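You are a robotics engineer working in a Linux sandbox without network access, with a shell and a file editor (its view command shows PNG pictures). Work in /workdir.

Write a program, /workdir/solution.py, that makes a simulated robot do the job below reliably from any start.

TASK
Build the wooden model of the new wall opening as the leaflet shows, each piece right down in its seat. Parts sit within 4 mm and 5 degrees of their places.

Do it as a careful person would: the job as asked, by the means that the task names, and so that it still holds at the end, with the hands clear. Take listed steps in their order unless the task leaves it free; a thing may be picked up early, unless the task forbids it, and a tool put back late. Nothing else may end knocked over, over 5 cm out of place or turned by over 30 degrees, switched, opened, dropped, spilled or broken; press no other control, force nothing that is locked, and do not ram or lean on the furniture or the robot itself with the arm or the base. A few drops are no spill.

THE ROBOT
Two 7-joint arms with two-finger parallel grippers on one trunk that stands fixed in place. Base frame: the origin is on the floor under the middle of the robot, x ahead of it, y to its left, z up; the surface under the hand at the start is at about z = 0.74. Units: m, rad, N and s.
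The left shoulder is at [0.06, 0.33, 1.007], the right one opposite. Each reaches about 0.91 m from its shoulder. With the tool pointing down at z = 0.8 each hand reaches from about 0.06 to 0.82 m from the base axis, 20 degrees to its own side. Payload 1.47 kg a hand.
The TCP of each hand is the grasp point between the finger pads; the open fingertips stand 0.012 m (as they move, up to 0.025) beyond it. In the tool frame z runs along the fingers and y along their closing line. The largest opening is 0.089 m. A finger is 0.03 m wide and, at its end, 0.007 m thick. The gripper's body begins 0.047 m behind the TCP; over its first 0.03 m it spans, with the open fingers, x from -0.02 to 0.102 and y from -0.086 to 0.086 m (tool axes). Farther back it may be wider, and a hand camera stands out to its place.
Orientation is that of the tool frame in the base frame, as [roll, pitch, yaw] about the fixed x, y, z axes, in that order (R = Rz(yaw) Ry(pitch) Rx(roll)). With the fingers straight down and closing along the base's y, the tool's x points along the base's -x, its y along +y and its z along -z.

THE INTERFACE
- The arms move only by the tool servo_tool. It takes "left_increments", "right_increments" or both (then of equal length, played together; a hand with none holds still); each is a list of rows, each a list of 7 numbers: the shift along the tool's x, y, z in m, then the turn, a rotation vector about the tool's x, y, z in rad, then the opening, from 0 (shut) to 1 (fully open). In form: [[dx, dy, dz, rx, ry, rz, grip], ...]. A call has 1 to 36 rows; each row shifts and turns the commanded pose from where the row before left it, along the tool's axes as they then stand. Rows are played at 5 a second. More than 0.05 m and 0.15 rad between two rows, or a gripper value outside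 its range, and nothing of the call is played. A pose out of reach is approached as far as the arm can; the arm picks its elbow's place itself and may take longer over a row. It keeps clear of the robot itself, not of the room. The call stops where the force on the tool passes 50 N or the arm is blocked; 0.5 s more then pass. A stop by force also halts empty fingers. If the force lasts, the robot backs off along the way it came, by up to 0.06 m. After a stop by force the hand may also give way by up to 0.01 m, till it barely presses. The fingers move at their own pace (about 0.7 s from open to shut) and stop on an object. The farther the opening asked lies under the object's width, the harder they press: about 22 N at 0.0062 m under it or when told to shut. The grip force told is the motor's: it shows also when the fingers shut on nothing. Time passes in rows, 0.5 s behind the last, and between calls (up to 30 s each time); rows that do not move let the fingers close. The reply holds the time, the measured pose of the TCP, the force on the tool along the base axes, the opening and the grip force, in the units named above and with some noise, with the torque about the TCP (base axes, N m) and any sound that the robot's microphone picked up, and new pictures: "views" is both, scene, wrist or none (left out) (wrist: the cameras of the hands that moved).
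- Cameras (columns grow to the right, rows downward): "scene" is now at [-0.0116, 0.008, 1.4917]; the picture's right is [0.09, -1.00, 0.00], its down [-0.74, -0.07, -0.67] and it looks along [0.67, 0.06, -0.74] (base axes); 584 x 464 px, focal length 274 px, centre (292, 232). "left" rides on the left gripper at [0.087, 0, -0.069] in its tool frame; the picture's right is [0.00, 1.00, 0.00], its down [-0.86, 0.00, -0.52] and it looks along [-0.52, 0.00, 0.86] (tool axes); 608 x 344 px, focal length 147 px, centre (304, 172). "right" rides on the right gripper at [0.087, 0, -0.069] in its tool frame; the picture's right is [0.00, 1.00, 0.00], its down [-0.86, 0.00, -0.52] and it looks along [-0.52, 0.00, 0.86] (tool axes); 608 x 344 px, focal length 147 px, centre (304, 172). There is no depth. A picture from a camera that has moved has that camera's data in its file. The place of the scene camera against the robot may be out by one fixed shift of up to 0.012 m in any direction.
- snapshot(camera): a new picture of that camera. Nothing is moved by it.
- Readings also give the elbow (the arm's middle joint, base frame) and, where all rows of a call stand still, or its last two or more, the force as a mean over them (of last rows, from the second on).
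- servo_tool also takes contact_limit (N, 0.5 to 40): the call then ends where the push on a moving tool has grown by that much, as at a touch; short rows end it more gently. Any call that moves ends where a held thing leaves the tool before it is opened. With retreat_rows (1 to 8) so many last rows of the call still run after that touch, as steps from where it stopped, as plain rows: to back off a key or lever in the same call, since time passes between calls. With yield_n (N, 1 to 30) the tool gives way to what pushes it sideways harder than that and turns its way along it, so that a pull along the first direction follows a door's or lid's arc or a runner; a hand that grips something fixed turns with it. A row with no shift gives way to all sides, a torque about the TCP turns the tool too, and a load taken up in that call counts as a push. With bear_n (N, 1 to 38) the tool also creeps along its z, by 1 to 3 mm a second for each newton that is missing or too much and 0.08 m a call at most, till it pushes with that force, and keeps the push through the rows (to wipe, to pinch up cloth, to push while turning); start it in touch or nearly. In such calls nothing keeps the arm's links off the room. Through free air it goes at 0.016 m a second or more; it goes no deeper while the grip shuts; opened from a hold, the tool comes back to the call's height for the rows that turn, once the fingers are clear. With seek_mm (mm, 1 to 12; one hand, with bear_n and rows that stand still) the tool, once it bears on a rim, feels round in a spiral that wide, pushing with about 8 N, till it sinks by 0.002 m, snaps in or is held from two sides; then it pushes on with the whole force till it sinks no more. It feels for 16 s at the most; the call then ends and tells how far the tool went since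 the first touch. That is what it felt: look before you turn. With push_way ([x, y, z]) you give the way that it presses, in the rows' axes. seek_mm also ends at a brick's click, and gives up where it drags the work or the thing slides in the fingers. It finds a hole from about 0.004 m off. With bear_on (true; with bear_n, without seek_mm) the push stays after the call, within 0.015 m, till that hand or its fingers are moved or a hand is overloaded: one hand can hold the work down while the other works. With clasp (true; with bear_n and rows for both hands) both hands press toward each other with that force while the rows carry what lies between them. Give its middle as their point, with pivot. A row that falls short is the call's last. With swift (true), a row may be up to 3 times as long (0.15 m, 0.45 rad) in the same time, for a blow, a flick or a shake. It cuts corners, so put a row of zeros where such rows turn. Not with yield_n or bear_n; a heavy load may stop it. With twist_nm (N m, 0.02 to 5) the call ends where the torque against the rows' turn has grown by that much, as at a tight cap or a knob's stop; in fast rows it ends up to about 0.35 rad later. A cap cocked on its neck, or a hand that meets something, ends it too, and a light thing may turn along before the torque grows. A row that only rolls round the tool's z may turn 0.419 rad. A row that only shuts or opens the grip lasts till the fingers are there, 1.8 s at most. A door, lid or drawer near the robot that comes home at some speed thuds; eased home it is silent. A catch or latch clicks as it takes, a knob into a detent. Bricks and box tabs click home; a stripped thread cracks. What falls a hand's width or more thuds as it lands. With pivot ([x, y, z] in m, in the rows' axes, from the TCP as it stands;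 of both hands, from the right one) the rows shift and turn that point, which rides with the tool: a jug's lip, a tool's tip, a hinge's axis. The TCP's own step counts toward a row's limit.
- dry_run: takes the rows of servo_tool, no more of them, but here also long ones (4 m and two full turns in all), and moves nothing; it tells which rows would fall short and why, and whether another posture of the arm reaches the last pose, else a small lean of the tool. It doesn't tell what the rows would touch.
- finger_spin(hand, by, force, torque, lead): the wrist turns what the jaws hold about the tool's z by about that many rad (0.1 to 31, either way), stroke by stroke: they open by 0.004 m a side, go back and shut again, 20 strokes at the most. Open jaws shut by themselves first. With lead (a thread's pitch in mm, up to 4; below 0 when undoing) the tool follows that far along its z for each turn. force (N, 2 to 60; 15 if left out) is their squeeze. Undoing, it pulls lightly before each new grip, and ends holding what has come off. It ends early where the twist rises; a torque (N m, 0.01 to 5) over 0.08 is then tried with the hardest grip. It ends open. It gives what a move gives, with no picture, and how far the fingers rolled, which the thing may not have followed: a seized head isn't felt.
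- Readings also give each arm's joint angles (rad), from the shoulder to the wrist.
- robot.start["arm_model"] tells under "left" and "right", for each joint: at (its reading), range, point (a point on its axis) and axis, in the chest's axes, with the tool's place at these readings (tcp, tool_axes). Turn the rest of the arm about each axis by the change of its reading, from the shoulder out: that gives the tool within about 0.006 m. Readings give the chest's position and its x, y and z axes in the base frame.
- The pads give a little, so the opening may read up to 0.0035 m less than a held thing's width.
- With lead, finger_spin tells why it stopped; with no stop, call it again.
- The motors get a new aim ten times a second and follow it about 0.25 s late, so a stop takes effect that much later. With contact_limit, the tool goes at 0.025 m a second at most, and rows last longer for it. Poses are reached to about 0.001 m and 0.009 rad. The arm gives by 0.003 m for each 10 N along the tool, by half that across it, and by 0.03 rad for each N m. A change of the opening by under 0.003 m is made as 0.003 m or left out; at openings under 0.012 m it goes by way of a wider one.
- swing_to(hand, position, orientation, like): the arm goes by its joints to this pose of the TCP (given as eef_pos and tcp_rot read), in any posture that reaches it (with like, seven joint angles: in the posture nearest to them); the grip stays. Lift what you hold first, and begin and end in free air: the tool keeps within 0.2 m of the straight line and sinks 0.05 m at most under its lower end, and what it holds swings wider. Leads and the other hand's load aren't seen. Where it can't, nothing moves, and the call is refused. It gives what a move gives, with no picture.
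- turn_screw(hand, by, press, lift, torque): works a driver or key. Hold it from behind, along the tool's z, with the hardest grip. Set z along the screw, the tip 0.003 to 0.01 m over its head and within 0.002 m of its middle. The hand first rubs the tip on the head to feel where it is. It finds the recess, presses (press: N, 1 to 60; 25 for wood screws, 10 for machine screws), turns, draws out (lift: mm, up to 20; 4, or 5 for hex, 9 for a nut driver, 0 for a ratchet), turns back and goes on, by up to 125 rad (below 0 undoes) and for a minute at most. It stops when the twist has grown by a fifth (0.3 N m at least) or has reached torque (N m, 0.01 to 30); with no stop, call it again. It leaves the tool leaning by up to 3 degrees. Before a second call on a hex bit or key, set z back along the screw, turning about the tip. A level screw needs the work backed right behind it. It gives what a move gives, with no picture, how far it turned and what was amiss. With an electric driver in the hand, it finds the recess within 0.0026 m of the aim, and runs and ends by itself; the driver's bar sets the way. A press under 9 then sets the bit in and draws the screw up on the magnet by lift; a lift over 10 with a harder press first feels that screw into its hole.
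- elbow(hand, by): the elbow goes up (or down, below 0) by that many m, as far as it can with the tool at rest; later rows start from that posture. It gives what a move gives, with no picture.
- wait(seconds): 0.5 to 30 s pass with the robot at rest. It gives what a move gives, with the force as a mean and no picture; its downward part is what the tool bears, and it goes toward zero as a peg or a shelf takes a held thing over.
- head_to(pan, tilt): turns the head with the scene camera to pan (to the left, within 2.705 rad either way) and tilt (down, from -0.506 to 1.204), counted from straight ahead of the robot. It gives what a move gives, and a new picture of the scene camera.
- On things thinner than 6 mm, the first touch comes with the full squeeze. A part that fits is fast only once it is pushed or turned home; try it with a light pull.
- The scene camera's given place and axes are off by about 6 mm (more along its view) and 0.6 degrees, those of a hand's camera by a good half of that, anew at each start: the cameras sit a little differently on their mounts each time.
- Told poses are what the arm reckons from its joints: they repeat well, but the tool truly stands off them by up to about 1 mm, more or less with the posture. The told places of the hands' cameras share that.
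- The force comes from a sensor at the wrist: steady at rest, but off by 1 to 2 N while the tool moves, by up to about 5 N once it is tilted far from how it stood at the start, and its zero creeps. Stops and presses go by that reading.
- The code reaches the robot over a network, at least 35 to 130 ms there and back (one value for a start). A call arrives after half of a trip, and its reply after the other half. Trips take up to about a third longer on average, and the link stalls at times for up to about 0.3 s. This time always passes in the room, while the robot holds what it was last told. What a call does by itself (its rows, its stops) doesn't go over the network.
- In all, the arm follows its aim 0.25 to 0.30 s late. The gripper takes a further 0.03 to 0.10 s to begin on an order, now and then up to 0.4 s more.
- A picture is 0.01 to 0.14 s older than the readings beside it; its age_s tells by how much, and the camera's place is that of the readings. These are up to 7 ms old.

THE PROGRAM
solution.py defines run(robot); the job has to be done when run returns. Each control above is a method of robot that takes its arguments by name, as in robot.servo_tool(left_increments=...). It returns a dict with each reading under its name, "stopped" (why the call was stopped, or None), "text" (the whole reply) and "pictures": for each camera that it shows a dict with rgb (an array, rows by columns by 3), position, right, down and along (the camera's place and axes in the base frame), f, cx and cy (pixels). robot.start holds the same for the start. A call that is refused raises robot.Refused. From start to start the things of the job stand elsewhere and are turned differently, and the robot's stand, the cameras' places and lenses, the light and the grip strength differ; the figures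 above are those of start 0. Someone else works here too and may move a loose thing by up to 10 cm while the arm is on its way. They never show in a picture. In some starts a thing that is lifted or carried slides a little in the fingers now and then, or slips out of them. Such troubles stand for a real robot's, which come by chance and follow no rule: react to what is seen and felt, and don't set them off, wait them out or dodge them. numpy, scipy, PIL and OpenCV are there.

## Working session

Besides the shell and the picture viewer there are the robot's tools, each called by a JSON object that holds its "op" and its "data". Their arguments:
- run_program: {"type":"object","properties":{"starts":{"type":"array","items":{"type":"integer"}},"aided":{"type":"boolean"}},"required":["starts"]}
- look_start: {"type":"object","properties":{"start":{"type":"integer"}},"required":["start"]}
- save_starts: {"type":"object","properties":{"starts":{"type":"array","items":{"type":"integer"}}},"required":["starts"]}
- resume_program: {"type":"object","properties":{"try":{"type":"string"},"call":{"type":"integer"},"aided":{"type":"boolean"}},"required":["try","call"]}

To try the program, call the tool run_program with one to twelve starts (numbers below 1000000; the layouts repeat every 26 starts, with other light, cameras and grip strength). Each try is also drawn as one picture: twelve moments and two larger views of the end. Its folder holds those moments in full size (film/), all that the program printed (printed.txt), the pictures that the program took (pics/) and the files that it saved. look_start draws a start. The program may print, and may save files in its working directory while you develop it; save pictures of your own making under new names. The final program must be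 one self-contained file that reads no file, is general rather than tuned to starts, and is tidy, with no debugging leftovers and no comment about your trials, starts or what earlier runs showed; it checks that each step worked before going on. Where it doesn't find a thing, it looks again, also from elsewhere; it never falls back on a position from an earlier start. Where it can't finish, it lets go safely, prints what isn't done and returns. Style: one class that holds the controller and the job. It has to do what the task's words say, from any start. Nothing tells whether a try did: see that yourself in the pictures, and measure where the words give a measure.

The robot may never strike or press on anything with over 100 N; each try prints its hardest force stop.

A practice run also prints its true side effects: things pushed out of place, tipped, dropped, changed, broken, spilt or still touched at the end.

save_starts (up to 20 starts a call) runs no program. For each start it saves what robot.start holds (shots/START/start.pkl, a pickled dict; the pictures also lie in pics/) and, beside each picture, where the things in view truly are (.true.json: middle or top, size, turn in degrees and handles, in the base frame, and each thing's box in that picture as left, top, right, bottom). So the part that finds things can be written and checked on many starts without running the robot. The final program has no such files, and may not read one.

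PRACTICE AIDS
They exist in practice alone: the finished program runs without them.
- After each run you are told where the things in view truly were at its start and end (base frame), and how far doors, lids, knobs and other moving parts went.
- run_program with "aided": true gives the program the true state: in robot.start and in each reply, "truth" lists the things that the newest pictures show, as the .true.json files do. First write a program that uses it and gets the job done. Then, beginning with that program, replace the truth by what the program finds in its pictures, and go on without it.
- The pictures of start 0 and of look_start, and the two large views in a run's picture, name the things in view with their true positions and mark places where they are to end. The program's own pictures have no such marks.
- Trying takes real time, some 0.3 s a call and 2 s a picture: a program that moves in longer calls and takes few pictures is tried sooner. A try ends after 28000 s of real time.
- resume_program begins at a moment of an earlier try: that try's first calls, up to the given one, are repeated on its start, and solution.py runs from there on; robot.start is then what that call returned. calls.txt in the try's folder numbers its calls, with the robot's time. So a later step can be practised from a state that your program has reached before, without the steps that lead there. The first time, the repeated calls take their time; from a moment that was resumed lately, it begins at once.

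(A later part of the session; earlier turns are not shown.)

```bash
cd /workdir && cat src/a_math.py src/b_shapes.py src/c_see.py
```

```text
"""Builds the wooden framing model of the new wall opening, as its leaflet shows."""
import functools
import itertools
import math
from types import SimpleNamespace as Record

import cv2
import numpy as np
from scipy.spatial.transform import Rotation

MM = 0.001
HANDS = ("left", "right")
SIDE = {"left": 1.0, "right": -1.0}
FULL_OPENING = 0.089
FINGERS_DOWN = np.diag([1.0, -1.0, -1.0])


# Frames are 4 x 4 matrices.

def rotation(vector):
    return cv2.Rodrigues(np.asarray(vector, float))[0]


def rotvec(matrix):
    return Rotation.from_matrix(matrix).as_rotvec()


def pose(position=(0.0, 0.0, 0.0), matrix=None):
    result = np.eye(4)
    result[:3, 3] = position
    if matrix is not None:
        result[:3, :3] = matrix
    return result


def twisted(twist):
    return pose(twist[:3], rotation(twist[3:]))


def flat_pose(x, y, z, yaw=0.0):
    return pose((x, y, z), rotation((0.0, 0.0, yaw)))


def inverse(frame):
    back = frame[:3, :3].T
    return pose(-back @ frame[:3, 3], back)


def apply(frame, points):
    return np.asarray(points) @ frame[:3, :3].T + frame[:3, 3]


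def shifted(frame, offset):
    return pose(offset) @ frame


def raised(frame, height):
    return shifted(frame, (0.0, 0.0, height))


def wrap(angle):
    return (angle + math.pi) % (2 * math.pi) - math.pi


def yaw_of(frame):
    return math.atan2(frame[1, 0], frame[0, 0])


def distance(first, second):
    return float(np.linalg.norm(first[:3, 3] - second[:3, 3]))


def angle_between(first, second):
    return float(np.linalg.norm(rotvec(first[:3, :3].T @ second[:3, :3])))


def tool_pose(position, heading, tilt, roll=0.0):
    """Tool with its camera towards the heading and its fingers leaning that way by tilt, to the left by roll."""
    turn = rotation((0, 0, heading)) @ rotation((roll, 0, 0)) @ rotation((0, -tilt, 0))
    return pose(position, turn @ FINGERS_DOWN)


def lean_and_spin(frame):
    """Splits a tool's orientation into a lean from straight down and a spin about the fingers."""
    x, y, z = frame[:3, 2]
    size = math.hypot(x, y)
    lean = np.array([y, -x, 0.0]) * math.atan2(size, -z) / max(size, 1e-9)
    upright = rotation(-lean) @ frame[:3, 0]
    return lean, math.atan2(upright[1], upright[0])


# Shapes are given in mm, from the middle of a thing's underside. A box is (x0, x1, y0, y1, z0, z1).

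def outline(x0, x1, y0, y1, z):
    corners = [(x0, y0, z), (x1, y0, z), (x1, y1, z), (x0, y1, z)]
    return list(zip(corners, corners[1:] + corners[:1]))


def uprights(x0, x1, y0, y1, z0, z1):
    return [((x, y, z0), (x, y, z1)) for x in (x0, x1) for y in (y0, y1)]


def box_edges(x0, x1, y0, y1, z0, z1):
    return outline(x0, x1, y0, y1, z0) + outline(x0, x1, y0, y1, z1) + uprights(x0, x1, y0, y1, z0, z1)


def hole(x, y, z):
    return outline(x - 5.3, x + 5.3, y - 9.3, y + 9.3, z)


def notched_top(half_length, plain, notched, notch_back, z):
    """Outline of a top face with the six joist notches in one of its long sides."""
    corners = [(half_length, notched, z), (half_length, plain, z), (-half_length, plain, z), (-half_length, notched, z)]
    for x in NOTCHES:
        corners += [(x - 5.3, notched, z), (x - 5.3, notch_back, z), (x + 5.3, notch_back, z), (x + 5.3, notched, z)]
    return list(zip(corners, corners[1:] + corners[:1]))


def spread(low, high, pitch, margin=0.5):
    count = max(1, round((high - low) / pitch))
    return low + (high - low) * (np.arange(count) + margin) / (count - 1 + 2 * margin)


def shape(painted, edges):
    """Solid boxes, points on their faces with the paint there, and points along the visible edges."""
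    boxes = np.array([box for box, _ in painted], float).reshape(-1, 3, 2).transpose(0, 2, 1)
    spots, paints, points, ways = [], [], [], []
    for (low, high), (_, paint) in zip(boxes, painted):
        for axis, level in itertools.product(range(3), range(2)):
            grid = [spread(low[i], high[i], max(9, (high[i] - low[i]) / 12)) for i in range(3)]
            grid[axis] = [(low, high)[level][axis]]
            face = list(itertools.product(*grid))
            if min(np.delete(high - low, axis)) > 4:
                spots += face
                paints += [paint] * len(face)
    for start, end in np.array(edges, float):
        length = np.linalg.norm(end - start)
        for share in spread(0, length, min(max(3.5, length / 24), length / 2), 0.8) / length:
            points.append(start + share * (end - start))
            ways.append(end - start)
    balls = [(*middle, 0.6 * min(high - low)) for low, high in boxes if min(high - low) < 40 and max(high - low) > 40
             for middle in itertools.product(*(spread(low[i], high[i], max(9, 0.7 * min(high - low))) for i in range(3)))]
    return Record(boxes=boxes * MM, balls=np.array(balls) * MM, low=boxes[:, 0].min(0) * MM, high=boxes[:, 1].max(0) * MM,
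                  spots=np.array(spots) * MM, paints=np.array(paints), points=np.array(points) * MM, ways=np.array(ways) * MM)


def stud_shape(length, paint):
    edges = uprights(-5, 5, -9, 9, 6, length - 6) + outline(-3.5, 3.5, -7.5, 7.5, 0) + outline(-3.5, 3.5, -7.5, 7.5, length)
    return shape([((-5, 5, -9, 9, 4, length - 4), paint), ((-3.5, 3.5, -7.5, 7.5, 0, length), paint)], edges)


LW, LD, LY, LZ = 213, 187, 150, 268
NOTCHES = (-135, -81, -27, 27, 81, 135)
SHAPES = {
    "base": shape(
        [((-170, 170, -82, 82, 0, 37), "wood"), ((-170, 170, -82, -34, 37, 38), "wood"),
         ((-170, 170, -34, 56, 37, 38), "floor"), ((-170, 170, 56, 82, 38, 238), "white")],
        box_edges(-170, 170, -82, 82, 0, 38) + uprights(-170, 170, 56, 82, 38, 238)
        + notched_top(170, 82, 56, 68.3, 238) + [((-170, y, 38), (170, y, 38)) for y in (-34, 56)]
        + [edge for x in (-145, -88, -75, 75, 88, 145) for edge in hole(x, -50, 38)]),
    "rack": shape([((-56, 56, -135, 135, 0, 24), "wood")], box_edges(-56, 56, -135, 135, 0, 24)),
    "leaflet": shape(
        [((-LW, LW, 1, LD, 0, 3), "white")],
        outline(-LW, LW, 0, LD, 3) + [((-LW, LY, LZ), (LW, LY, LZ))] + [((x, 0, 3), (x, LY, LZ)) for x in (-LW, LW)]),
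    "board": shape([((-LW, LW, 1, 6, 0, math.hypot(LY,LZ-3)), "white")], outline(-LW, LW, 0, 0, 0)[:1]),
    "plate": shape(
        [((-156.5, 156.5, -16, 16, 0, 19), "wood"), ((-156.5, 156.5, -16, 2, 19, 33), "red")],
        box_edges(-156.5, 156.5, -16, 16, 0, 19) + notched_top(156.5, -16, 2, -10.3, 33)),
    "header": shape(
        [((-82.7, 82.7, -14, 14, 0, 28), "orange")]
        + [((x, x + 6.8, y, y + 4.7, 0, 28), "orange") for x in (-89.5, 82.7) for y in (-14, 9.3)],
        [((-89.5, y, z), (89.5, y, z)) for y in (-14, 14) for z in (0, 28)] + uprights(-89.5, 89.5, -14, 14, 0, 28)
        + [((x, -9.3, 28), (x, 9.3, 28)) for x in (-82.7, 82.7)]
        + [((x, y, 28), (x, y + 4.7, 28)) for x in (-89.5, 89.5) for y in (-14, 9.3)]
        + [edge for x in (-48, 0, 48) for edge in hole(x, 0, 28)]),
    "joist": shape([((-5, 5, -64, 64, 0, 22), "yellow")], box_edges(-5, 5, -64, 64, 0, 22)),
    "jack": stud_shape(140, "red"),
    "long": stud_shape(210, "wood"),
    "short": stud_shape(53, "wood"),
}
RACK_SLOTS = [("short", -32, -112)] + [(kind, x, y) for x in (-32, 32) for kind, y in
                                       (("short", -56), ("jack", 0), ("long", 56), ("long", 112))]
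RACK_DEPTH = 4 * MM
BOARD = pose((0, 0, 3 * MM), rotation((-math.atan2(LY, LZ - 3), 0, 0)))

# Paints against the table's colour: log(red / green), log(blue / green), their spreads, least log brightness.
PAINTS = {
    "table": (0.0, 0.0, 0.07, 0.09, -2.0),
    "white": (-0.38, 0.34, 0.11, 0.12, 0.5),
    "wood": (-0.21, -0.1, 0.09, 0.17, 0.45),
    "yellow": (-0.17, -0.42, 0.09, 0.19, 0.3),
    "floor": (0.28, -0.72, 0.11, 0.19, -0.8),
    "orange": (0.38, -0.87, 0.16, 0.28, -1.0),
    "red": (0.36, -0.26, 0.15, 0.14, -0.5),
}


def bar(paint, height, half_x, half_y, gap):
    """Pattern of a painted rectangle with bare table around it."""
    x, y = half_x + gap, half_y + gap
    share = half_y / (half_x + half_y)
    return [(paint, height, [((-half_x, half_x, -half_y, half_y), 1.0),
                             ((x, x + 9, -half_y, half_y), -0.15 - 0.2 * share), ((-x - 9, -x, -half_y, half_y), -0.15 - 0.2 * share),
                             ((-half_x, half_x, y, y + 9), -0.35 + 0.2 * share), ((-half_x, half_x, -y - 9, -y), -0.35 + 0.2 * share)])]


# What a thing looks like from above: layers of (paint, height, rectangles with their weights).
PATTERNS = {
    "base": [("white", 238, [((-170, 170, 56, 82), 0.5), ((-170, 170, 26, 46), -0.15), ((-170, 170, 92, 112), -0.15),
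                             ((176, 200, 56, 82), -0.1), ((-200, -176, 56, 82), -0.1)]),
             ("floor", 38, [((-170, 170, -34, 30), 0.5)]), ("wood", 38, [((-170, 170, -82, -34), 0.4)])],
    "rack": bar("wood", 18, 56, 135, 8),
    "leaflet": [("white", 3, [((-LW, LW, 2, 14), 0.5), ((-LW, LW, -14, -2), -0.5)]),
                ("white", LZ, [((-LW, LW, LY - 14, LY - 2), 0.3), ((-LW, LW, LY + 4, LY + 16), -0.3)]),
                ("white", LZ / 2, [((s * (LW - 7) - 6, s * (LW - 7) + 6, LY / 2 - 20, LY / 2 + 20), 0.2) for s in (-1, 1)]
                 + [((s * (LW + 9) - 6, s * (LW + 9) + 6, LY / 2 - 20, LY / 2 + 20), -0.2) for s in (-1, 1)])],
    "plate": [(paint, height, [((x0, x1, y0 - 7, y1 - 7), weight) for (x0, x1, y0, y1), weight in parts])
              for paint, height, parts in bar("red", 28, 156, 9, 8)] + [("wood", 15, [((-156, 156, 4, 16), 0.3)])],
    "header": bar("orange", 18, 88, 14, 9),
    "joist": bar("yellow", 13, 5, 64, 9),
}

# How far a pose may be off before a fit: shifts (m) and turns (rad) along the thing's own axes.
ON_TABLE = np.array([0.01, 0.01, 1e-4, 1e-4, 1e-4, 0.1])
MOUNT_ERROR = np.array([0.003, 0.003, 0.004, 0.007, 0.007, 0.007])
POSTURE_ERROR = np.array([0.0005, 0.0005, 0.0005, 0.001, 0.001, 0.001])
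BENCH = (0.16, 0.99, -0.66, 0.64)


def fingertip(opening):
    """How far the fingertips stand beyond the grasp point."""
    return math.sqrt(0.0547 ** 2 - (opening / 2 - 0.0095) ** 2) - 0.03


def finger_boxes(opening):
    inner, tip = opening / 2, fingertip(opening)
    right = np.array([[(-0.017, inner - 0.001, tip - 0.06), (0.017, inner + 0.009, tip + 0.001)],
                      [(-0.017, inner - 0.001, tip - 0.06), (0.017, inner + 0.016, tip - 0.03)],
                      [(-0.013, inner - 0.004, -0.08), (0.013, 0.056 + 0.37 * opening, tip - 0.045)]])
    left = np.sort(right * (1, -1, 1), axis=1)
    return np.concatenate([right, left, [[(-0.03, -0.055, -0.15), (0.031, 0.055, -0.044)]]])


def blocked(points, eye, frame, boxes):
    """Which points have one of the boxes between them and the eye."""
    back = inverse(frame)
    starts = apply(back, points)[:, None]
    ways = apply(back, eye) - starts
    ways = np.where(np.abs(ways) < 1e-9, 1e-9, ways)
    first, second = (boxes[:, 0] + 2e-4 - starts) / ways, (boxes[:, 1] - 2e-4 - starts) / ways
    enter, leave = np.minimum(first, second).max(2), np.maximum(first, second).min(2)
    return ((enter < leave) & (leave > 0) & (enter < 1)).any(1)


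def paint_chance(tone, paint):
    """For each pixel, how likely it shows that paint rather than the table or something else."""
    def likeness(name):
        red, blue, red_spread, blue_spread, dimmest = PAINTS[name]
        miss = ((tone[..., 0] - tone[..., 1] - red) / red_spread) ** 2 + ((tone[..., 2] - tone[..., 1] - blue) / blue_spread) ** 2
        return np.exp(-miss / 2) * np.clip((tone[..., 1] - dimmest) / 0.5 + 0.5, 0, 1)

    own = likeness(paint)
    rival = 0.0 if paint == "table" else likeness("table") * np.clip((1.2 - tone[..., 1]) / 0.6, 0, 1)
    return (own / (own + rival + 0.04)).astype(np.float32)


def stencil(parts, yaw, pitch):
    """A pattern's rectangles, turned by yaw, on a grid with that pitch."""
    size = math.ceil(max(math.hypot(max(-x0, x1), max(-y0, y1)) for (x0, x1, y0, y1), _ in parts) * MM / pitch) + 1
    down, across = np.mgrid[-size:size + 1, -size:size + 1] * pitch / MM
    x, y = across * math.cos(yaw) + down * math.sin(yaw), down * math.cos(yaw) - across * math.sin(yaw)
    result = np.zeros(x.shape, np.float32)
    for (x0, x1, y0, y1), weight in parts:
        inside = np.minimum(np.minimum(x - x0, x1 - x), np.minimum(y - y0, y1 - y))
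        cover = np.clip(inside * MM / pitch + 0.5, 0, 1)
        result += weight * cover / cover.sum()
    return result


def sample(image, pixels):
    pixels = np.asarray(pixels, np.float32)
    return cv2.remap(image, pixels[..., 0], pixels[..., 1], cv2.INTER_CUBIC, borderMode=cv2.BORDER_REPLICATE)


def nearest_edges(image, pixels, normals, reach):
    """Offset along each normal to the nearest strong change of colour, and a weight for its strength."""
    steps = np.arange(-reach - 0.75, reach + 0.76, 0.25)
    profile = sample(image, pixels[:, None] + steps[:, None] * normals[:, None])
    slope = np.linalg.norm(profile[:, 4:] - profile[:, :-4], axis=2)
    contrast = slope / (np.linalg.norm(profile[:, 4:] + profile[:, :-4], axis=2) / 2 + 0.03)
    peak = (slope[:, 1:-1] >= slope[:, :-2]) & (slope[:, 1:-1] > slope[:, 2:])
    merit = peak * np.minimum(contrast[:, 1:-1], 0.5) * np.exp(-1.5 * (steps[3:-3] / reach) ** 2)
    rows, best = np.arange(len(pixels)), merit.argmax(1) + 1
    before, top, after = slope[rows, best - 1], slope[rows, best], slope[rows, best + 1]
    offset = steps[best + 2] + 0.125 * (before - after) / np.minimum(before - 2 * top + after, -1e-9)
    found = merit.max(1) > 0
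    return np.where(found, offset, 0.0), found * np.clip((contrast[rows, best] - 0.06) / 0.2, 0, 1)


# The hand as balls (x, y, z, radius) in the tool frame, and the ways to hold the pieces.

HAND_BODY = np.array([(3, y, -66, 24) for y in (-30, -10, 10, 30)] + [(0, y, -100, 32) for y in (-20, 20)]
                     + [(0, 0, z, 44) for z in (-140, -180, -220, -255)]
                     + [(88, 0, -78, 22), (60, 0, -110, 14), (-48, 0, -95, 22)]) * MM


@functools.lru_cache(None)
def hand_balls(opening):
    inner, tip = opening / 2, fingertip(opening)
    balls = [(x, inner + 0.0035, tip - back, 0.004) for x in (-0.012, -0.004, 0.004, 0.012) for back in (0.003, 0.012, 0.021)]
    balls += [(x, inner + 0.008, tip - back, 0.009) for x in (-0.007, 0.007) for back in (0.036, 0.05)]
    balls += list(np.linspace((0, inner + 0.014, tip - 0.052, 0.01), (0, 0.043 + 0.37 * opening, -0.045 - 0.25 * opening, 0.01), 4))
    return np.concatenate([balls, np.array(balls) * (1, -1, 1, 1), HAND_BODY])


STUDS = ("jack", "long", "short")
# width between the fingers, the piece's axis across them, how deep it sinks into its seat
GRIPS = {
    "jack": Record(width=0.010, across=0, depth=0.034),
    "long": Record(width=0.010, across=0, depth=0.034),
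    "short": Record(width=0.010, across=0, depth=0.011),
    "joist": Record(width=0.010, across=0, depth=0.014),
    "header": Record(width=0.028, across=1, depth=0.070),
    "plate": Record(width=0.032, across=1, depth=0.009),
}
STEPS = ([("jack", x, -50, 4) for x in (75, -75)] + [("long", x, -50, 4) for x in (88, -88)] + [("header", 0, -50, 144)]
         + [("short", x, -50, 161) for x in (48, 0, -48)] + [("long", x, -50, 4) for x in (145, -145)]
         + [("plate", 0, -50, 205)] + [("joist", x, 4, 224) for x in NOTCHES])
HALF_TURN = flat_pose(0, 0, 0, math.pi)
PICK_GAP, PLACE_GAP = 0.022, 0.014
DETOUR, HOPELESS = 3.0, 40.0


@functools.lru_cache(None)
def grips_for(kind, leaning):
    """Tool poses in a piece's frame, as (cost, pose, roll); a roll swings the piece upright as the fingers shut."""
    size = SHAPES[kind].high
    length = 1 - GRIPS[kind].across
    shares = (0.0,) if kind in STUDS else (0.0, 0.3, -0.3, 0.55, -0.55, 0.78, -0.78) if leaning else (0.0, 0.25, -0.25, 0.5, -0.5)
    rolls = (0.0, 0.12, -0.12, 0.24, -0.24, 0.36, -0.36, 0.5, -0.5) if leaning and kind not in STUDS else (0.0,)
    result = []
    for flip, share, tilt, roll in itertools.product((0, 1), shares, (0.0, 0.1, 0.2, 0.3, 0.4, 0.5, 0.6, 0.7), rolls):
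        position = np.zeros(3)
        position[length] = share * size[length]
        position[2] = size[2] - 0.012 * (kind != "short") if kind in STUDS else 0.003 + 0.0245 * math.cos(tilt) + 0.016 * math.sin(tilt)
        cost = 4 * (tilt - 0.25) ** 2 + 12 * abs(position[length]) + 5 * abs(roll)
        result.append((cost, tool_pose(position, (length / 2 + flip) * math.pi, tilt), roll))
    return sorted(result, key=lambda entry: entry[0])


class Trouble(Exception):
    """A step did not work out."""


class Builder:
    def __init__(self, robot):
        self.robot = robot
        self.state = dict(robot.start)
        self.aim = {hand: self.tool(hand) for hand in HANDS}
        self.opening = {hand: FULL_OPENING for hand in HANDS}
        chest = np.array(robot.start["chest position"])
        self.shoulder = {hand: chest + robot.start["arm_model"][hand]["point"][0] for hand in HANDS}
        self.mount = {hand: np.zeros(6) for hand in HANDS}
        self.table = 0.74
        self.things = []
        self.count = 0
        self.seats = [Record(kind=kind, local=pose(np.array(place) * MM), piece=None) for kind, *place in STEPS]

    # ---- what is where

    def add(self, kind, local, parent=None):
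        """A thing stands on the table (no parent), in another thing, or in a hand (given by its name)."""
        self.count += 1
        thing = Record(kind=kind, shape=SHAPES[kind], local=local, parent=parent, seat=None, number=self.count)
        self.things.append(thing)
        return thing

    def anchor(self, parent):
        if parent is None:
            return pose((0.0, 0.0, self.table))
        return self.tool(parent) if parent in HANDS else self.frame(parent)

    def frame(self, thing):
        return self.anchor(thing.parent) @ thing.local

    def attach(self, thing, parent, frame):
        thing.parent, thing.local = parent, inverse(self.anchor(parent)) @ frame

    def belongs(self, thing, group):
        """Whether a thing is one of the group or stands in one of them."""
        return any(thing is other for other in group) or (isinstance(thing.parent, Record) and self.belongs(thing.parent, group))

    def forget(self, thing):
        self.things = [other for other in self.things if not self.belongs(other, [thing])]

    def tool(self, hand):
        turn = Rotation.from_euler("xyz", self.state[hand + "_tcp_rot"])
        return pose(self.state[hand + "_eef_pos"], turn.as_matrix())

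    # ---- seeing

    def view_of(self, hand, picture):
        axes = np.array([picture["right"], picture["down"], picture["along"]], float).T
        return Record(hand=hand, image=(np.asarray(picture["rgb"], np.float32) / 255) ** 2.2,
                      told=pose(picture["position"], Rotation.from_matrix(axes).as_matrix()), focal=picture["f"],
                      middle=np.array([picture["cx"], picture["cy"]]) - 0.5,
                      error=np.zeros(6), chances={}, tool=self.tool(hand), fingers=finger_boxes(self.state[hand + "_opening"]))

    def camera(self, view):
        return view.told @ twisted(self.mount[view.hand] + view.error)

    def project(self, view, points):
        seen = apply(inverse(self.camera(view)), points)
        return seen[..., :2] / np.maximum(seen[..., 2:], 1e-3) * view.focal + view.middle, seen

    def visible(self, view, points, ignore=()):
        pixels, seen = self.project(view, points)
        height, width = view.image.shape[:2]
        result = (seen[:, 2] > 0.02) & (pixels > 3).all(1) & (pixels < (width - 4, height - 4)).all(1)
        eye = self.camera(view)[:3, 3]
        solids = [(self.frame(thing), thing.shape.boxes) for thing in self.things if not self.belongs(thing, ignore)]
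        for frame, boxes in [(view.tool, view.fingers)] + solids:
            result[result] = ~blocked(points[result], eye, frame, boxes)
        return result

    def edge_terms(self, view, thing, pivot, reach):
        """Gaps (px) from a thing's edges to those in a picture, with weights and slopes by its twist and the camera's."""
        frame = self.frame(thing)
        points = apply(frame, thing.shape.points)
        keep = self.visible(view, points)
        points, ways = points[keep], thing.shape.ways[keep] @ frame[:3, :3].T
        pixels, seen = self.project(view, points)
        along = (self.project(view, points + ways * 0.001)[0] - pixels) * 1000
        size = np.linalg.norm(along, axis=1)
        normals = along[:, ::-1] * (1, -1) / np.maximum(size, 1e-9)[:, None]
        gaps, weights = nearest_edges(view.image, pixels, normals, reach) if keep.any() else (size, size)
        pull = np.c_[normals, -(normals * seen[:, :2]).sum(1) / seen[:, 2]] * view.focal / seen[:, 2:]
        own = pull @ self.camera(view)[:3, :3].T @ frame[:3, :3]
        share = np.clip(size / reach ** 2 / 1.5, 0, 1)
        return Record(gaps=gaps, weights=weights * share, share=share,
                      by_thing=np.c_[own, np.cross(thing.shape.points[keep] - pivot, own)],
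                      by_camera=-np.c_[pull, np.cross(seen, pull)])

    def fit(self, views, things, leeway, reaches=(3, 2, 1.5), pivot=(0.0, 0.0, 0.0), calibrate=False):
        """Moves things (and the cameras) till their edges lie on those in the pictures; gives the share that does."""
        count = len(things)
        starts = [thing.local for thing in things]
        values = np.array([np.zeros(6)] * count + [self.mount[hand] for hand in HANDS] + [view.error for view in views])
        stiffness = np.ravel([leeway] * count + [MOUNT_ERROR] * 2 + [POSTURE_ERROR] * len(views)) ** -2.0
        free = slice(None) if calibrate else slice(6 * count)
        for reach in reaches:
            terms, slopes = [], []
            for (shot, view), (index, thing) in itertools.product(enumerate(views), enumerate(things)):
                terms.append(self.edge_terms(view, thing, pivot, reach))
                slope = np.zeros((len(terms[-1].gaps), len(values), 6))
                slope[:, index] = terms[-1].by_thing
                slope[:, count + HANDS.index(view.hand)] = slope[:, count + 2 + shot] = terms[-1].by_camera
                slopes.append(slope.reshape(len(slope), values.size)[:, free])
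            slopes = np.concatenate(slopes)
            gaps, strength, share = (np.concatenate([vars(t)[key] for t in terms]) for key in ("gaps", "weights", "share"))
            step = np.zeros(slopes.shape[1])
            for _ in range(6):
                weights = 2.0 * strength / (1 + ((gaps - slopes @ step) / (reach / 4)) ** 2)
                normal = slopes.T @ (slopes * weights[:, None]) + np.diag(stiffness[free])
                step = np.linalg.solve(normal, slopes.T @ (weights * gaps) - (stiffness * values.ravel())[free])
            values.ravel()[free] += step
            for thing, start, twist in zip(things, starts, values):
                thing.local = start @ pose(pivot) @ twisted(twist) @ inverse(pose(pivot))
            self.mount = dict(zip(HANDS, values[count:]))
            for view, error in zip(views, values[count + 2:]):
                view.error = error
        return float((strength * (np.abs(gaps - slopes @ step) < 0.7)).sum() / (share.sum() + 4))

    def chance(self, view, paint):
        """Picture of how likely each pixel shows a paint; the table's colour is the yardstick."""
        if not view.chances:
            ground = np.array(list(itertools.product(np.arange(0.22, 0.92, 0.012), np.arange(-0.42, 0.52, 0.012), [self.table])))
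            keep = self.visible(view, ground)
            tones = sample(np.log(view.image + 0.003), self.project(view, ground[keep] if keep.any() else ground)[0][None])[0]
            brown = (tones[:, 0] - tones[:, 1] > 0.15) & (tones[:, 1] - tones[:, 2] < 0.65)
            view.tone = np.log(view.image + 0.003) - np.median(tones[brown] if brown.sum() > 20 else tones, axis=0)
        if paint not in view.chances:
            view.chances[paint] = paint_chance(view.tone, paint)
        return view.chances[paint]

    def paint_match(self, views, thing):
        """How much of a thing shows its paint, and how many of its spots are in sight."""
        spots = apply(self.frame(thing), thing.shape.spots)
        found = []
        for view in views:
            keep = self.visible(view, spots)
            for paint in set(thing.shape.paints[keep]):
                pixels = self.project(view, spots[keep & (thing.shape.paints == paint)])[0]
                found += list(sample(self.chance(view, paint), pixels[None])[0])
        return sum(found) / (len(found) + 2), len(found)

    def plan_view(self, views, paint, height, xs, ys, ignore=(), unseen=0.0):
        """Map of a paint as if it all lay at that height, with known things and the fingers left out."""
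        points = np.stack([*np.meshgrid(xs, ys), np.full((len(ys), len(xs)), self.table + height)], axis=-1)
        coarse = cv2.resize(points, (len(xs) // 3, len(ys) // 3))
        weights = np.full(points.shape[:2], 1e-3)
        total = unseen * weights
        for view in views:
            eye = self.camera(view)[:3, 3]
            if eye[2] > self.table + height + 0.03:
                behind = eye + (coarse - eye) * (eye[2] - self.table) / (eye[2] - self.table - height)
                free = self.visible(view, behind.reshape(-1, 3), ignore).reshape(coarse.shape[:2])
                pixels, seen = self.project(view, points)
                weight = (cv2.resize(free.astype(np.float32), (len(xs), len(ys))) > 0.8) / (seen ** 2).sum(-1) ** 2
                total += weight * sample(self.chance(view, paint), pixels.clip(-9, 9999))
                weights += weight
        return (total / weights).astype(np.float32)

    def candidates(self, views, thing, area, yaws):
        """The few poses on the table, within the area, that match a thing's pattern best."""
        pattern = PATTERNS[thing.kind]
        size = max(np.abs(rectangle).max() for _, _, parts in pattern for rectangle, _ in parts) * MM
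        pitch = float(np.clip(size / 40, 0.003, 0.005))
        xs, ys = np.arange(area[0] - size, area[1] + size, pitch), np.arange(area[2] - size, area[3] + size, pitch)
        maps = [self.plan_view(views, paint, height * MM, xs, ys, [thing]) for paint, height, _ in pattern]
        best, best_yaw = np.full(maps[0].shape, -1.0), np.zeros(maps[0].shape)
        for yaw in yaws:
            score = sum(cv2.filter2D(plan, -1, stencil(layer[2], yaw, pitch), borderType=cv2.BORDER_CONSTANT)
                        for plan, layer in zip(maps, pattern))
            best_yaw[score > best] = yaw
            best = np.maximum(best, score)
        best[:, (xs < area[0]) | (xs > area[1])] = best[(ys < area[2]) | (ys > area[3])] = -1.0
        result = []
        while len(result) < 3 and best.max() > 0.2:
            row, column = np.unravel_index(best.argmax(), best.shape)
            result.append(flat_pose(xs[column], ys[row], 0.0, best_yaw[row, column]))
            cv2.circle(best, (int(column), int(row)), round(0.03 / pitch), -1.0, -1)
        return result

    def settle(self, views, thing, reaches=(5, 4, 3, 2, 1.5)):
        """Fits a thing that stands on the table, and tells how well the pictures bear it out (0 to 1)."""
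        support = self.fit(views, [thing], ON_TABLE, reaches)
        if thing.kind == "leaflet":
            return support
        studs = [other for other in self.of_kind("long", "jack") if other.parent is thing and thing.kind == "rack"]
        paint = [self.paint_match(views, part) for part in [thing] + studs]
        return support * math.sqrt(min(1.0, np.mean([match for match, count in paint if count] or [0.0]) / 0.7))

    def search(self, views, thing, near=False, least=0.6):
        """Puts a thing where the pictures show it, near its last place or anywhere; tells whether they do."""
        last, area = thing.local, BENCH
        yaws, flips = np.arange(0, math.pi * (1 + (len(PATTERNS[thing.kind]) > 1)), 0.05), [np.eye(4)]
        if near:
            area, yaws = np.repeat(last[:2, 3], 2) + (-0.14, 0.14, -0.14, 0.14), yaw_of(last) + np.arange(-0.8, 0.81, 0.05)
        elif thing.kind in ("base", "rack", "plate"):
            flips.append(flat_pose(0, sum(PATTERNS[thing.kind][0][2][0][0][2:]) * MM, 0, math.pi))
        best, best_quality = last, least
        for local, flip in itertools.product(self.candidates(views, thing, area, yaws), flips):
            thing.local = local @ flip
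            quality = self.settle(views, thing)
            if quality > best_quality:
                best, best_quality = thing.local, quality
        thing.local = best
        self.note("search", thing.kind, best_quality, best[:2, 3])
        return best_quality > least

    def discover(self, views, kind, least=0.6):
        """Adds a thing of that kind if the pictures show one that isn't known yet."""
        thing = self.add(kind, flat_pose(0.0, 0.0, -1.0))
        if kind == "leaflet":
            self.add("board", BOARD, thing)
        if kind == "rack":
            for stud, x, y in RACK_SLOTS:
                self.add(stud, pose((x * MM, y * MM, RACK_DEPTH)), thing)
        if self.search(views, thing, least=least):
            return thing
        self.forget(thing)
        return None

    def note(self, *words):
        pass

    def of_kind(self, *kinds):
        return [thing for thing in self.things if thing.kind in kinds]

    def look(self, hand):
        self.move(hand, self.aim[hand], views="wrist")
        return self.view_of(hand, self.state["pictures"][hand])
```

```bash
cd /workdir && cat src/d_move.py src/e_plan.py
```

```text
    # ---- moving

    def call(self, control, **arguments):
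        reply = getattr(self.robot, control)(**arguments)
        self.state.update(reply)
        return reply

    def held(self, hand):
        return next((thing for thing in self.things if thing.parent == hand), None)

    def force(self, hand):
        return np.array(self.state[hand + "_wrist_force"], float)

    def bearing(self, hand, position):
        return math.atan2(position[1] - self.shoulder[hand][1], position[0] - self.shoulder[hand][0])

    def posture(self, hand, tool):
        """The arm behind a tool pose with its elbow up: its stretch, two wrist angles and balls along the forearm."""
        axis, shoulder = tool[:3, 2], self.shoulder[hand]
        out = tool[:3, 3] - 0.247 * axis - shoulder
        radial = out - (out @ axis) * axis
        radial /= np.linalg.norm(radial)
        wrist = out - 0.076 * radial
        stretch = float(np.linalg.norm(wrist))
        slope = math.acos(min(1.0, (0.3512 ** 2 + stretch ** 2 - 0.2976 ** 2) / (0.7024 * stretch))) - math.asin(wrist[2] / stretch)
        forearm = np.r_[wrist[:2] / np.linalg.norm(wrist[:2]) * math.cos(slope), -math.sin(slope)]
        return Record(stretch=stretch, spin=math.atan2(radial @ tool[:3, 1], radial @ tool[:3, 0]),
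                      bend=math.atan2(forearm @ radial, forearm @ axis),
                      balls=np.array([(*(shoulder + wrist - back * forearm), 0.052) for back in (0.0, 0.07, 0.14)]))

    def strain(self, hand, tool):
        """How awkward a tool pose is for an arm; infinite where it is out of reach."""
        arm = self.posture(hand, tool)
        if not 0.17 < arm.stretch < 0.64 or abs(arm.spin) > 2.5 or tool[1, 3] * SIDE[hand] < -0.26:
            return math.inf
        return 20 * max(0.0, arm.stretch - 0.6) + 0.08 * arm.spin ** 2 + 3 * max(0.0, 0.35 - arm.bend)

    def obstacles(self, ignore=()):
        things = [thing for thing in self.things if not self.belongs(thing, ignore) and thing.parent not in HANDS]
        backs = np.array([inverse(self.frame(thing)) for thing in things for _ in thing.shape.boxes]).reshape(-1, 4, 4)
        boxes = np.array([box for thing in things for box in thing.shape.boxes]).reshape(-1, 2, 3)
        return Record(turns=backs[:, :3, :3].reshape(-1, 3).T, shifts=backs[:, :3, 3] - boxes.mean(1), halves=(boxes[:, 1] - boxes[:, 0]) / 2)

    def gaps(self, balls, obstacles):
        """Distance from each ball to the nearest obstacle."""
        inside = np.abs((balls[:, :3] @ obstacles.turns).reshape(len(balls), -1, 3) + obstacles.shifts) - obstacles.halves
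        return np.sqrt((np.maximum(inside, 0) ** 2).sum(2).min(1, initial=1.0)) - balls[:, 3]

    def clearance(self, hand, tools, balls, obstacles, table=True):
        """The least room round balls that ride with the tool, and round the forearm, over these tool poses."""
        placed = np.concatenate([np.c_[apply(tool, balls[:, :3]), balls[:, 3]] for tool in tools]
                                + [self.posture(hand, tool).balls for tool in tools])
        floor = (placed[:, 2] - placed[:, 3]).min() - self.table if table else math.inf
        return min(float(self.gaps(placed, obstacles).min()), floor)

    def load_balls(self, hand):
        piece = self.held(hand)
        if piece is None:
            return hand_balls(self.opening[hand])
        own = np.c_[apply(piece.local, piece.shape.balls[:, :3]), piece.shape.balls[:, 3]]
        return np.concatenate([hand_balls(self.state[hand + "_opening"]), own])

    def between(self, hand, start, end, step, wrist=0.0):
        """Poses on the straight way between two, spinning the way that the last joint allows."""
        lean0, spin0 = lean_and_spin(start)
        lean1, spin1 = lean_and_spin(end)
        middle = self.bearing(hand, start[:3, 3]) + SIDE[hand] * wrist
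        spin0 = middle + wrap(spin0 - middle)
        middle = self.bearing(hand, end[:3, 3])
        spin1 = spin0 + wrap(spin1 - spin0) if angle_between(start, end) < 0.2 else middle + wrap(spin1 - middle)
        angle = np.linalg.norm(lean1 - lean0) + abs(spin1 - spin0)
        count = max(1, math.ceil(max(distance(start, end) / step, angle / min(0.147, 5 * step)) - 1e-6))
        result = []
        for share in np.arange(1, count + 1) / count:
            turn = rotation(lean0 + share * (lean1 - lean0)) @ rotation((0, 0, spin0 + share * (spin1 - spin0)))
            result.append(pose(start[:3, 3] + share * (end[:3, 3] - start[:3, 3]), turn @ FINGERS_DOWN))
        return result

    def path(self, hand, targets, step):
        poses, wrist = [self.aim[hand]], self.state[hand + "_joint angles"][6]
        for target in targets:
            poses += self.between(hand, poses[-1], target, step, wrist)
            wrist = 0.0
        return poses

    def move(self, hand, *targets, step=0.048, opening=None, **options):
        """Goes straight through the targets; gives why it was stopped, or None."""
        if opening is not None:
            self.opening[hand] = opening
        poses = self.path(hand, targets, step)
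        grip = min(1.0, self.opening[hand] / FULL_OPENING)
        changes = [inverse(before) @ after for before, after in zip(poses, poses[1:])]
        rows = [[*map(float, change[:3, 3]), *map(float, rotvec(change[:3, :3])), grip] for change in changes]
        for first in range(0, len(rows), 36):
            stopped = self.call("servo_tool", **{hand + "_increments": rows[first:first + 36]}, **options)["stopped"]
            self.aim[hand] = poses[min(first + 36, len(rows))]
            if not stopped and (distance(self.aim[hand], self.tool(hand)) > 0.012 or angle_between(self.aim[hand], self.tool(hand)) > 0.08):
                stopped = "the arm fell short"
            if stopped:
                self.aim[hand] = self.tool(hand)
                return stopped
        return None

    def set_fingers(self, hand, opening):
        self.move(hand, self.aim[hand], opening=opening)

    def within_reach(self, hand, tool, height):
        tool = raised(tool, height - tool[2, 3])
        bearing = self.bearing(hand, tool[:3, 3])
        for _ in range(30):
            if self.posture(hand, tool).stretch < 0.625:
                break
            tool = shifted(tool, (-0.01 * math.cos(bearing), -0.01 * math.sin(bearing), 0.0))
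        return tool

    def routes(self, hand, start, goal):
        """Ways to the goal as lists of poses, the plain ones first."""
        yield [goal]
        top = max(start[2, 3], goal[2, 3])
        for height in top + np.array([0.0, 0.04, 0.08, 0.13, 0.19, 0.26, 0.33]):
            yield [self.within_reach(hand, start, height), self.within_reach(hand, goal, height), goal]
        chance = np.random.default_rng(0)
        for _ in range(150):
            height = top + chance.uniform(0.0, 0.3)
            ends = []
            for end in (start, goal):
                side = shifted(end, chance.uniform((-0.15, -0.12, 0.0), (0.04, 0.12, 0.0)))
                ends.append([self.within_reach(hand, side, end[2, 3] + chance.uniform(0, 1) ** 2 * (height - end[2, 3])),
                             self.within_reach(hand, side, height)])
            yield ends[0] + ends[1][::-1] + [goal]

    def travel(self, hand, goal):
        """Goes to the goal through free air."""
        start, balls, obstacles = self.aim[hand], self.load_balls(hand), self.obstacles()
        spare = [self.clearance(hand, [end], balls, obstacles) for end in (start, goal)]
        best, best_margin = None, -math.inf
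        for route in self.routes(hand, start, goal):
            margin = math.inf
            for tool in self.path(hand, route, 0.015)[1:]:
                wanted = min(0.028, *(room - 0.002 + 0.2 * distance(tool, end) for room, end in zip(spare, (start, goal))))
                stretch = self.posture(hand, tool).stretch
                margin = min(margin, self.clearance(hand, [tool], balls, obstacles) - wanted, 0.645 - stretch, stretch - 0.15)
                if margin <= best_margin:
                    break
            if margin > best_margin:
                best, best_margin = route, margin
            if best_margin >= 0:
                break
        self.note("route", len(best), round(best_margin, 3))
        if best_margin < -0.012:
            raise Trouble("no free way for the %s hand" % hand)
        stopped = self.move(hand, *best)
        if stopped:
            raise Trouble("the %s hand was stopped on its way: %s" % (hand, stopped))

    def park(self, hand):
        goal = tool_pose((0.30, 0.54 * SIDE[hand], 1.14), 0.3 * SIDE[hand], 0.2)
        if distance(self.aim[hand], goal) > 0.02:
            self.travel(hand, goal)

    def use(self, hand):
        self.park(HANDS[1 - HANDS.index(hand)])

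    def steer(self, hand, target, points, tolerance=0.0006):
        """Nudges the tool till these points, given in its frame, are where the target pose has them."""
        middle = pose(points.mean(0))
        for _ in range(4):
            miss = apply(target, points) - apply(self.tool(hand), points)
            self.note("steer", (miss * 1000).round(1).tolist())
            if np.abs(miss[:, :2]).max() < tolerance and np.abs(miss[:, 2]).max() < 0.002:
                break
            error = inverse(self.tool(hand) @ middle) @ target @ middle
            nudge = twisted(np.r_[0.8 * error[:3, 3], 0.6 * rotvec(error[:3, :3])])
            if self.move(hand, self.aim[hand] @ middle @ nudge @ inverse(middle), step=0.01):
                raise Trouble("the %s hand was stopped while lining up" % hand)

    # ---- planning

    def seat_frame(self, seat):
        return self.frame(self.base) @ seat.local

    def seat_frames(self, seat):
        frame = self.seat_frame(seat)
        return [frame] if seat.kind == "plate" else [frame, frame @ HALF_TURN]

    def stance_cost(self, hand, tool, heights, opening, obstacles):
        """What it costs to come straight down on a tool pose from these heights."""
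        tools = [raised(tool, height) for height in heights]
        cost = max(self.strain(hand, each) for each in tools)
        if cost < math.inf:
            room = self.clearance(hand, tools, hand_balls(opening), obstacles, table=False)
            cost += math.inf if room < 0.002 else 100 * max(0.0, 0.012 - room)
        return cost

    def pick_pose(self, piece, grip, roll):
        if not roll:
            return self.frame(piece) @ grip
        middle = pose((0.0, 0.0, piece.shape.high[2] / 2))
        lean = middle @ pose(matrix=rotation(roll * np.eye(3)[1 - GRIPS[piece.kind].across])) @ inverse(middle)
        tool = self.frame(piece) @ lean @ grip
        balls = hand_balls(GRIPS[piece.kind].width + PICK_GAP)
        lowest = (apply(tool, balls[:, :3])[:, 2] - balls[:, 3]).min() - self.table
        return tool @ pose((0.0, 0.0, min(0.0, (0.002 - lowest) / tool[2, 2])))

    def best_transfer(self, piece, goals, leaning=False, pick=True):
        """The cheapest hand and grip to take a piece (if pick) and bring it to one of the goal frames (if any)."""
        obstacles, spec = self.obstacles([piece]), GRIPS[piece.kind]
        best = Record(cost=math.inf)
        for grip_cost, grip, roll in grips_for(piece.kind, leaning):
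            if grip_cost > best.cost:
                break
            tool = self.pick_pose(piece, grip, roll)
            for hand in HANDS:
                cost = grip_cost + (self.stance_cost(hand, tool, (0.0, 0.025, 0.05), spec.width + PICK_GAP, obstacles) if pick else 0.0)
                for goal in goals or [None]:
                    total = cost
                    if goal is not None and cost < best.cost:
                        total += self.stance_cost(hand, goal @ grip, (0.0, 0.025, spec.depth + 0.025), spec.width + PLACE_GAP, obstacles)
                    if total < best.cost:
                        best = Record(cost=total, hand=hand, piece=piece, grip=grip, roll=roll, goal=goal)
        return best

    def spare(self, kind):
        return [piece for piece in self.of_kind(kind) if piece.seat is None]

    def plan_for(self, seat):
        """The best piece and grip for a seat. A piece that can't go there in one move is first to be laid elsewhere."""
        plans = [Record(cost=math.inf)]
        for piece in self.spare(seat.kind):
            plans.append(self.best_transfer(piece, self.seat_frames(seat)))
            if plans[-1].cost > DETOUR and piece.kind not in STUDS:
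                cost = self.best_transfer(piece, [], leaning=True).cost + self.best_transfer(piece, self.seat_frames(seat), pick=False).cost
                plans.append(Record(cost=DETOUR + cost, piece=piece, goal=None))
        return min(plans, key=lambda plan: plan.cost)

    def rehearse(self, stand, cleared=()):
        """Thinks the build through with the model at that stand: its cost, and the pieces to fetch beforehand."""
        kept = [(thing, thing.parent, thing.local, thing.seat) for thing in self.things]
        self.base.local = stand
        for piece in cleared:
            piece.local = raised(piece.local, -2.0)
        cost, fetch = 0.0, []
        for seat in self.seats:
            if seat.piece is None:
                plan = self.plan_for(seat)
                piece = next((piece for piece in cleared if piece.kind == seat.kind and piece.seat is None), None)
                if piece:
                    plan = self.best_transfer(piece, self.seat_frames(seat), pick=False)
                elif plan.cost < math.inf:
                    piece = plan.piece
                    fetch += [piece] * (plan.goal is None)
                cost += min(plan.cost, HOPELESS)
                if piece:
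                    piece.parent, piece.local, piece.seat = self.base, seat.local, seat
        for thing, *state in kept:
            thing.parent, thing.local, thing.seat = state
        return cost, fetch

    def sweep(self, stand):
        """Balls over the table that the model's floor covers on its straight way to a stand."""
        rim = [(x, y, 0.012, 0.0) for x in np.linspace(-0.17, 0.17, 18) for y in np.linspace(-0.082, 0.082, 9)]
        way = stand[:3, 3] - self.base.local[:3, 3]
        start = np.c_[apply(self.frame(self.base), np.array(rim)[:, :3]), np.zeros(len(rim))]
        return [start + share * np.r_[way, 0.0] for share in np.linspace(0, 1, 2 + int(np.linalg.norm(way) / 0.02))]

    def choose_stand(self):
        """Where to slide the model so that every piece can be reached, with the pieces that lie in its way."""
        here = self.base.local
        best = Record(cost=self.rehearse(here)[0], stand=None, cleared=[])
        self.note("stand here", best.cost)
        if best.cost < 12 + DETOUR:
            return best
        loose = [piece for piece in self.things if piece.parent is None and piece.kind in GRIPS]
        fixed = self.obstacles([self.base] + loose)
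        stuck = [piece for piece in loose if self.best_transfer(piece, [], leaning=True).cost == math.inf]
        options = []
        for x, y in itertools.product(np.arange(0.42, 0.71, 0.035), np.arange(-0.14, 0.18, 0.035)):
            stand = flat_pose(x, y, 0.0, yaw_of(here))
            steps, length = self.sweep(stand), distance(here, stand)
            room = np.array([self.gaps(step, fixed).min() for step in steps])
            if length < 0.04 or (room < np.minimum(0.025, room[0] - 0.003 + 0.1 * np.linspace(0, length, len(room)))).any():
                continue
            cleared = []
            for piece in loose:
                alone = self.obstacles([thing for thing in self.things if thing is not piece])
                room = np.array([self.gaps(step, alone).min() for step in steps])
                cleared += [piece] * bool(room[1:].min() < min(0.025, room[0]) or room[-1] < 0.03)
            if not any(self.belongs(piece, stuck) for piece in cleared):
                effort = DETOUR * (1 + len(cleared)) + 10 * length
                options.append(Record(stand=stand, cleared=cleared, effort=effort, guess=effort + self.awkwardness(stand, stuck)))
        for option in sorted(options, key=lambda each: each.guess)[:7]:
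            option.cost = option.effort + self.rehearse(option.stand, option.cleared)[0]
            self.note("stand", option.stand[:2, 3], len(option.cleared), option.guess, option.cost)
            if option.cost < best.cost:
                best = option
        return best

    def awkwardness(self, stand, stuck):
        """A quick guess at how hard the build is with the model at that stand."""
        frame, cost = self.anchor(None) @ stand, 0.0
        for seat in self.seats:
            hands = HANDS if seat.kind not in STUDS else [min(HANDS, key=lambda hand: abs(self.shoulder[hand][1] - self.rack.local[1, 3]))]
            tools = [raised(frame @ seat.local @ grip, GRIPS[seat.kind].depth + 0.025) for _, grip, _ in grips_for(seat.kind, False)[:6]]
            cost += min(30 * max(0.0, self.posture(hand, tool).stretch - 0.58) for hand in hands for tool in tools)
        for piece in stuck:
            offset = np.abs(apply(inverse(stand), piece.local[:3, 3])[:2]) - (0.17, 0.082)
            cost += 100 * max(0.0, 0.22 - np.linalg.norm(np.maximum(offset, 0.0)))
        return cost

    def plan_stowing(self, piece, keep_clear=()):
        """A transfer of a piece to a bare place on the table from which it is easily taken."""
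        if self.best_transfer(piece, [], leaning=True).cost == math.inf:
            raise Trouble("the %s is out of reach" % piece.kind)
        obstacles, spots = self.obstacles([piece]), []
        for x, y, yaw in itertools.product(np.arange(0.27, 0.62, 0.04), np.arange(-0.48, 0.52, 0.04), np.arange(4) * math.pi / 4):
            frame = flat_pose(x, y, self.table, yaw)
            points = apply(frame, piece.shape.balls[:, :3])
            cells = np.round((points[:, :2] - BENCH[::2]) / 0.01).astype(int).clip(0, np.array(self.bare.shape)[::-1] - 1)
            room = self.gaps(np.c_[points, piece.shape.balls[:, 3]], obstacles).min()
            for step in keep_clear:
                room = min(room, np.linalg.norm(step[::2, None, :2] - points[::3, :2], axis=2).min() - 0.03)
            if room > 0.035 and points[:, 0].min() > 0.23 and self.bare[cells[:, 1], cells[:, 0]].min() > 0.3:
                span = min(abs(np.linalg.norm(frame[:2, 3] - self.shoulder[hand][:2]) - 0.45) for hand in HANDS)
                spots.append((3 * span + 10 * max(0.0, 0.09 - room) + 0.5 * distance(frame, self.frame(piece)), frame))
        seat = next(seat for seat in self.seats if seat.kind == piece.kind and seat.piece is None)
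        here = piece.local
        for _, frame in sorted(spots, key=lambda spot: spot[0])[:80]:
            self.attach(piece, None, frame)
            onward = self.best_transfer(piece, [] if keep_clear else self.seat_frames(seat))
            piece.local = here
            if onward.cost < DETOUR:
                plan = self.best_transfer(piece, [frame, frame @ HALF_TURN], leaning=True)
                if plan.cost < math.inf:
                    return plan
        raise Trouble("no room on the table for the %s" % piece.kind)

    def plan_pull(self, stand):
        """A grip on the wall's top from which a hand can pull the model towards a stand."""
        frame, way = self.frame(self.base), stand[:3, 3] - self.base.local[:3, 3]
        obstacles, best = self.obstacles([self.base]), Record(cost=math.inf)
        rolls = (0.0, 0.15, 0.3, 0.45) if way @ frame[:3, 1] < 0 else (0.0,)
        for along, flip, tilt, roll in itertools.product(np.linspace(-0.14, 0.14, 9), (0, 1), (0.0, 0.2, 0.4, 0.6), rolls):
            place = (along, 0.069, 0.238 - (0.005 if roll else 0.018))
            tool = frame @ tool_pose(place, flip * math.pi, tilt, roll * (1 - 2 * flip))
            stroke = way * min(1.0, (0.07 if roll or abs(along) > 0.08 else 0.4) / np.linalg.norm(way))
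            for hand in HANDS:
                cost = 100 * along ** 2 + tilt + 6 * roll + self.strain(hand, shifted(tool, stroke))
                if cost < best.cost:
                    cost += self.stance_cost(hand, tool, (0.0, 0.03, 0.065), 0.06, obstacles)
                    cost += self.stance_cost(hand, shifted(tool, stroke), (0.0, 0.065), 0.06, obstacles)
                if cost < best.cost:
                    best = Record(cost=cost, hand=hand, grip=inverse(frame) @ tool, stroke=stroke, roll=roll)
        if best.cost == math.inf:
            raise Trouble("the model is out of reach")
        return best
```

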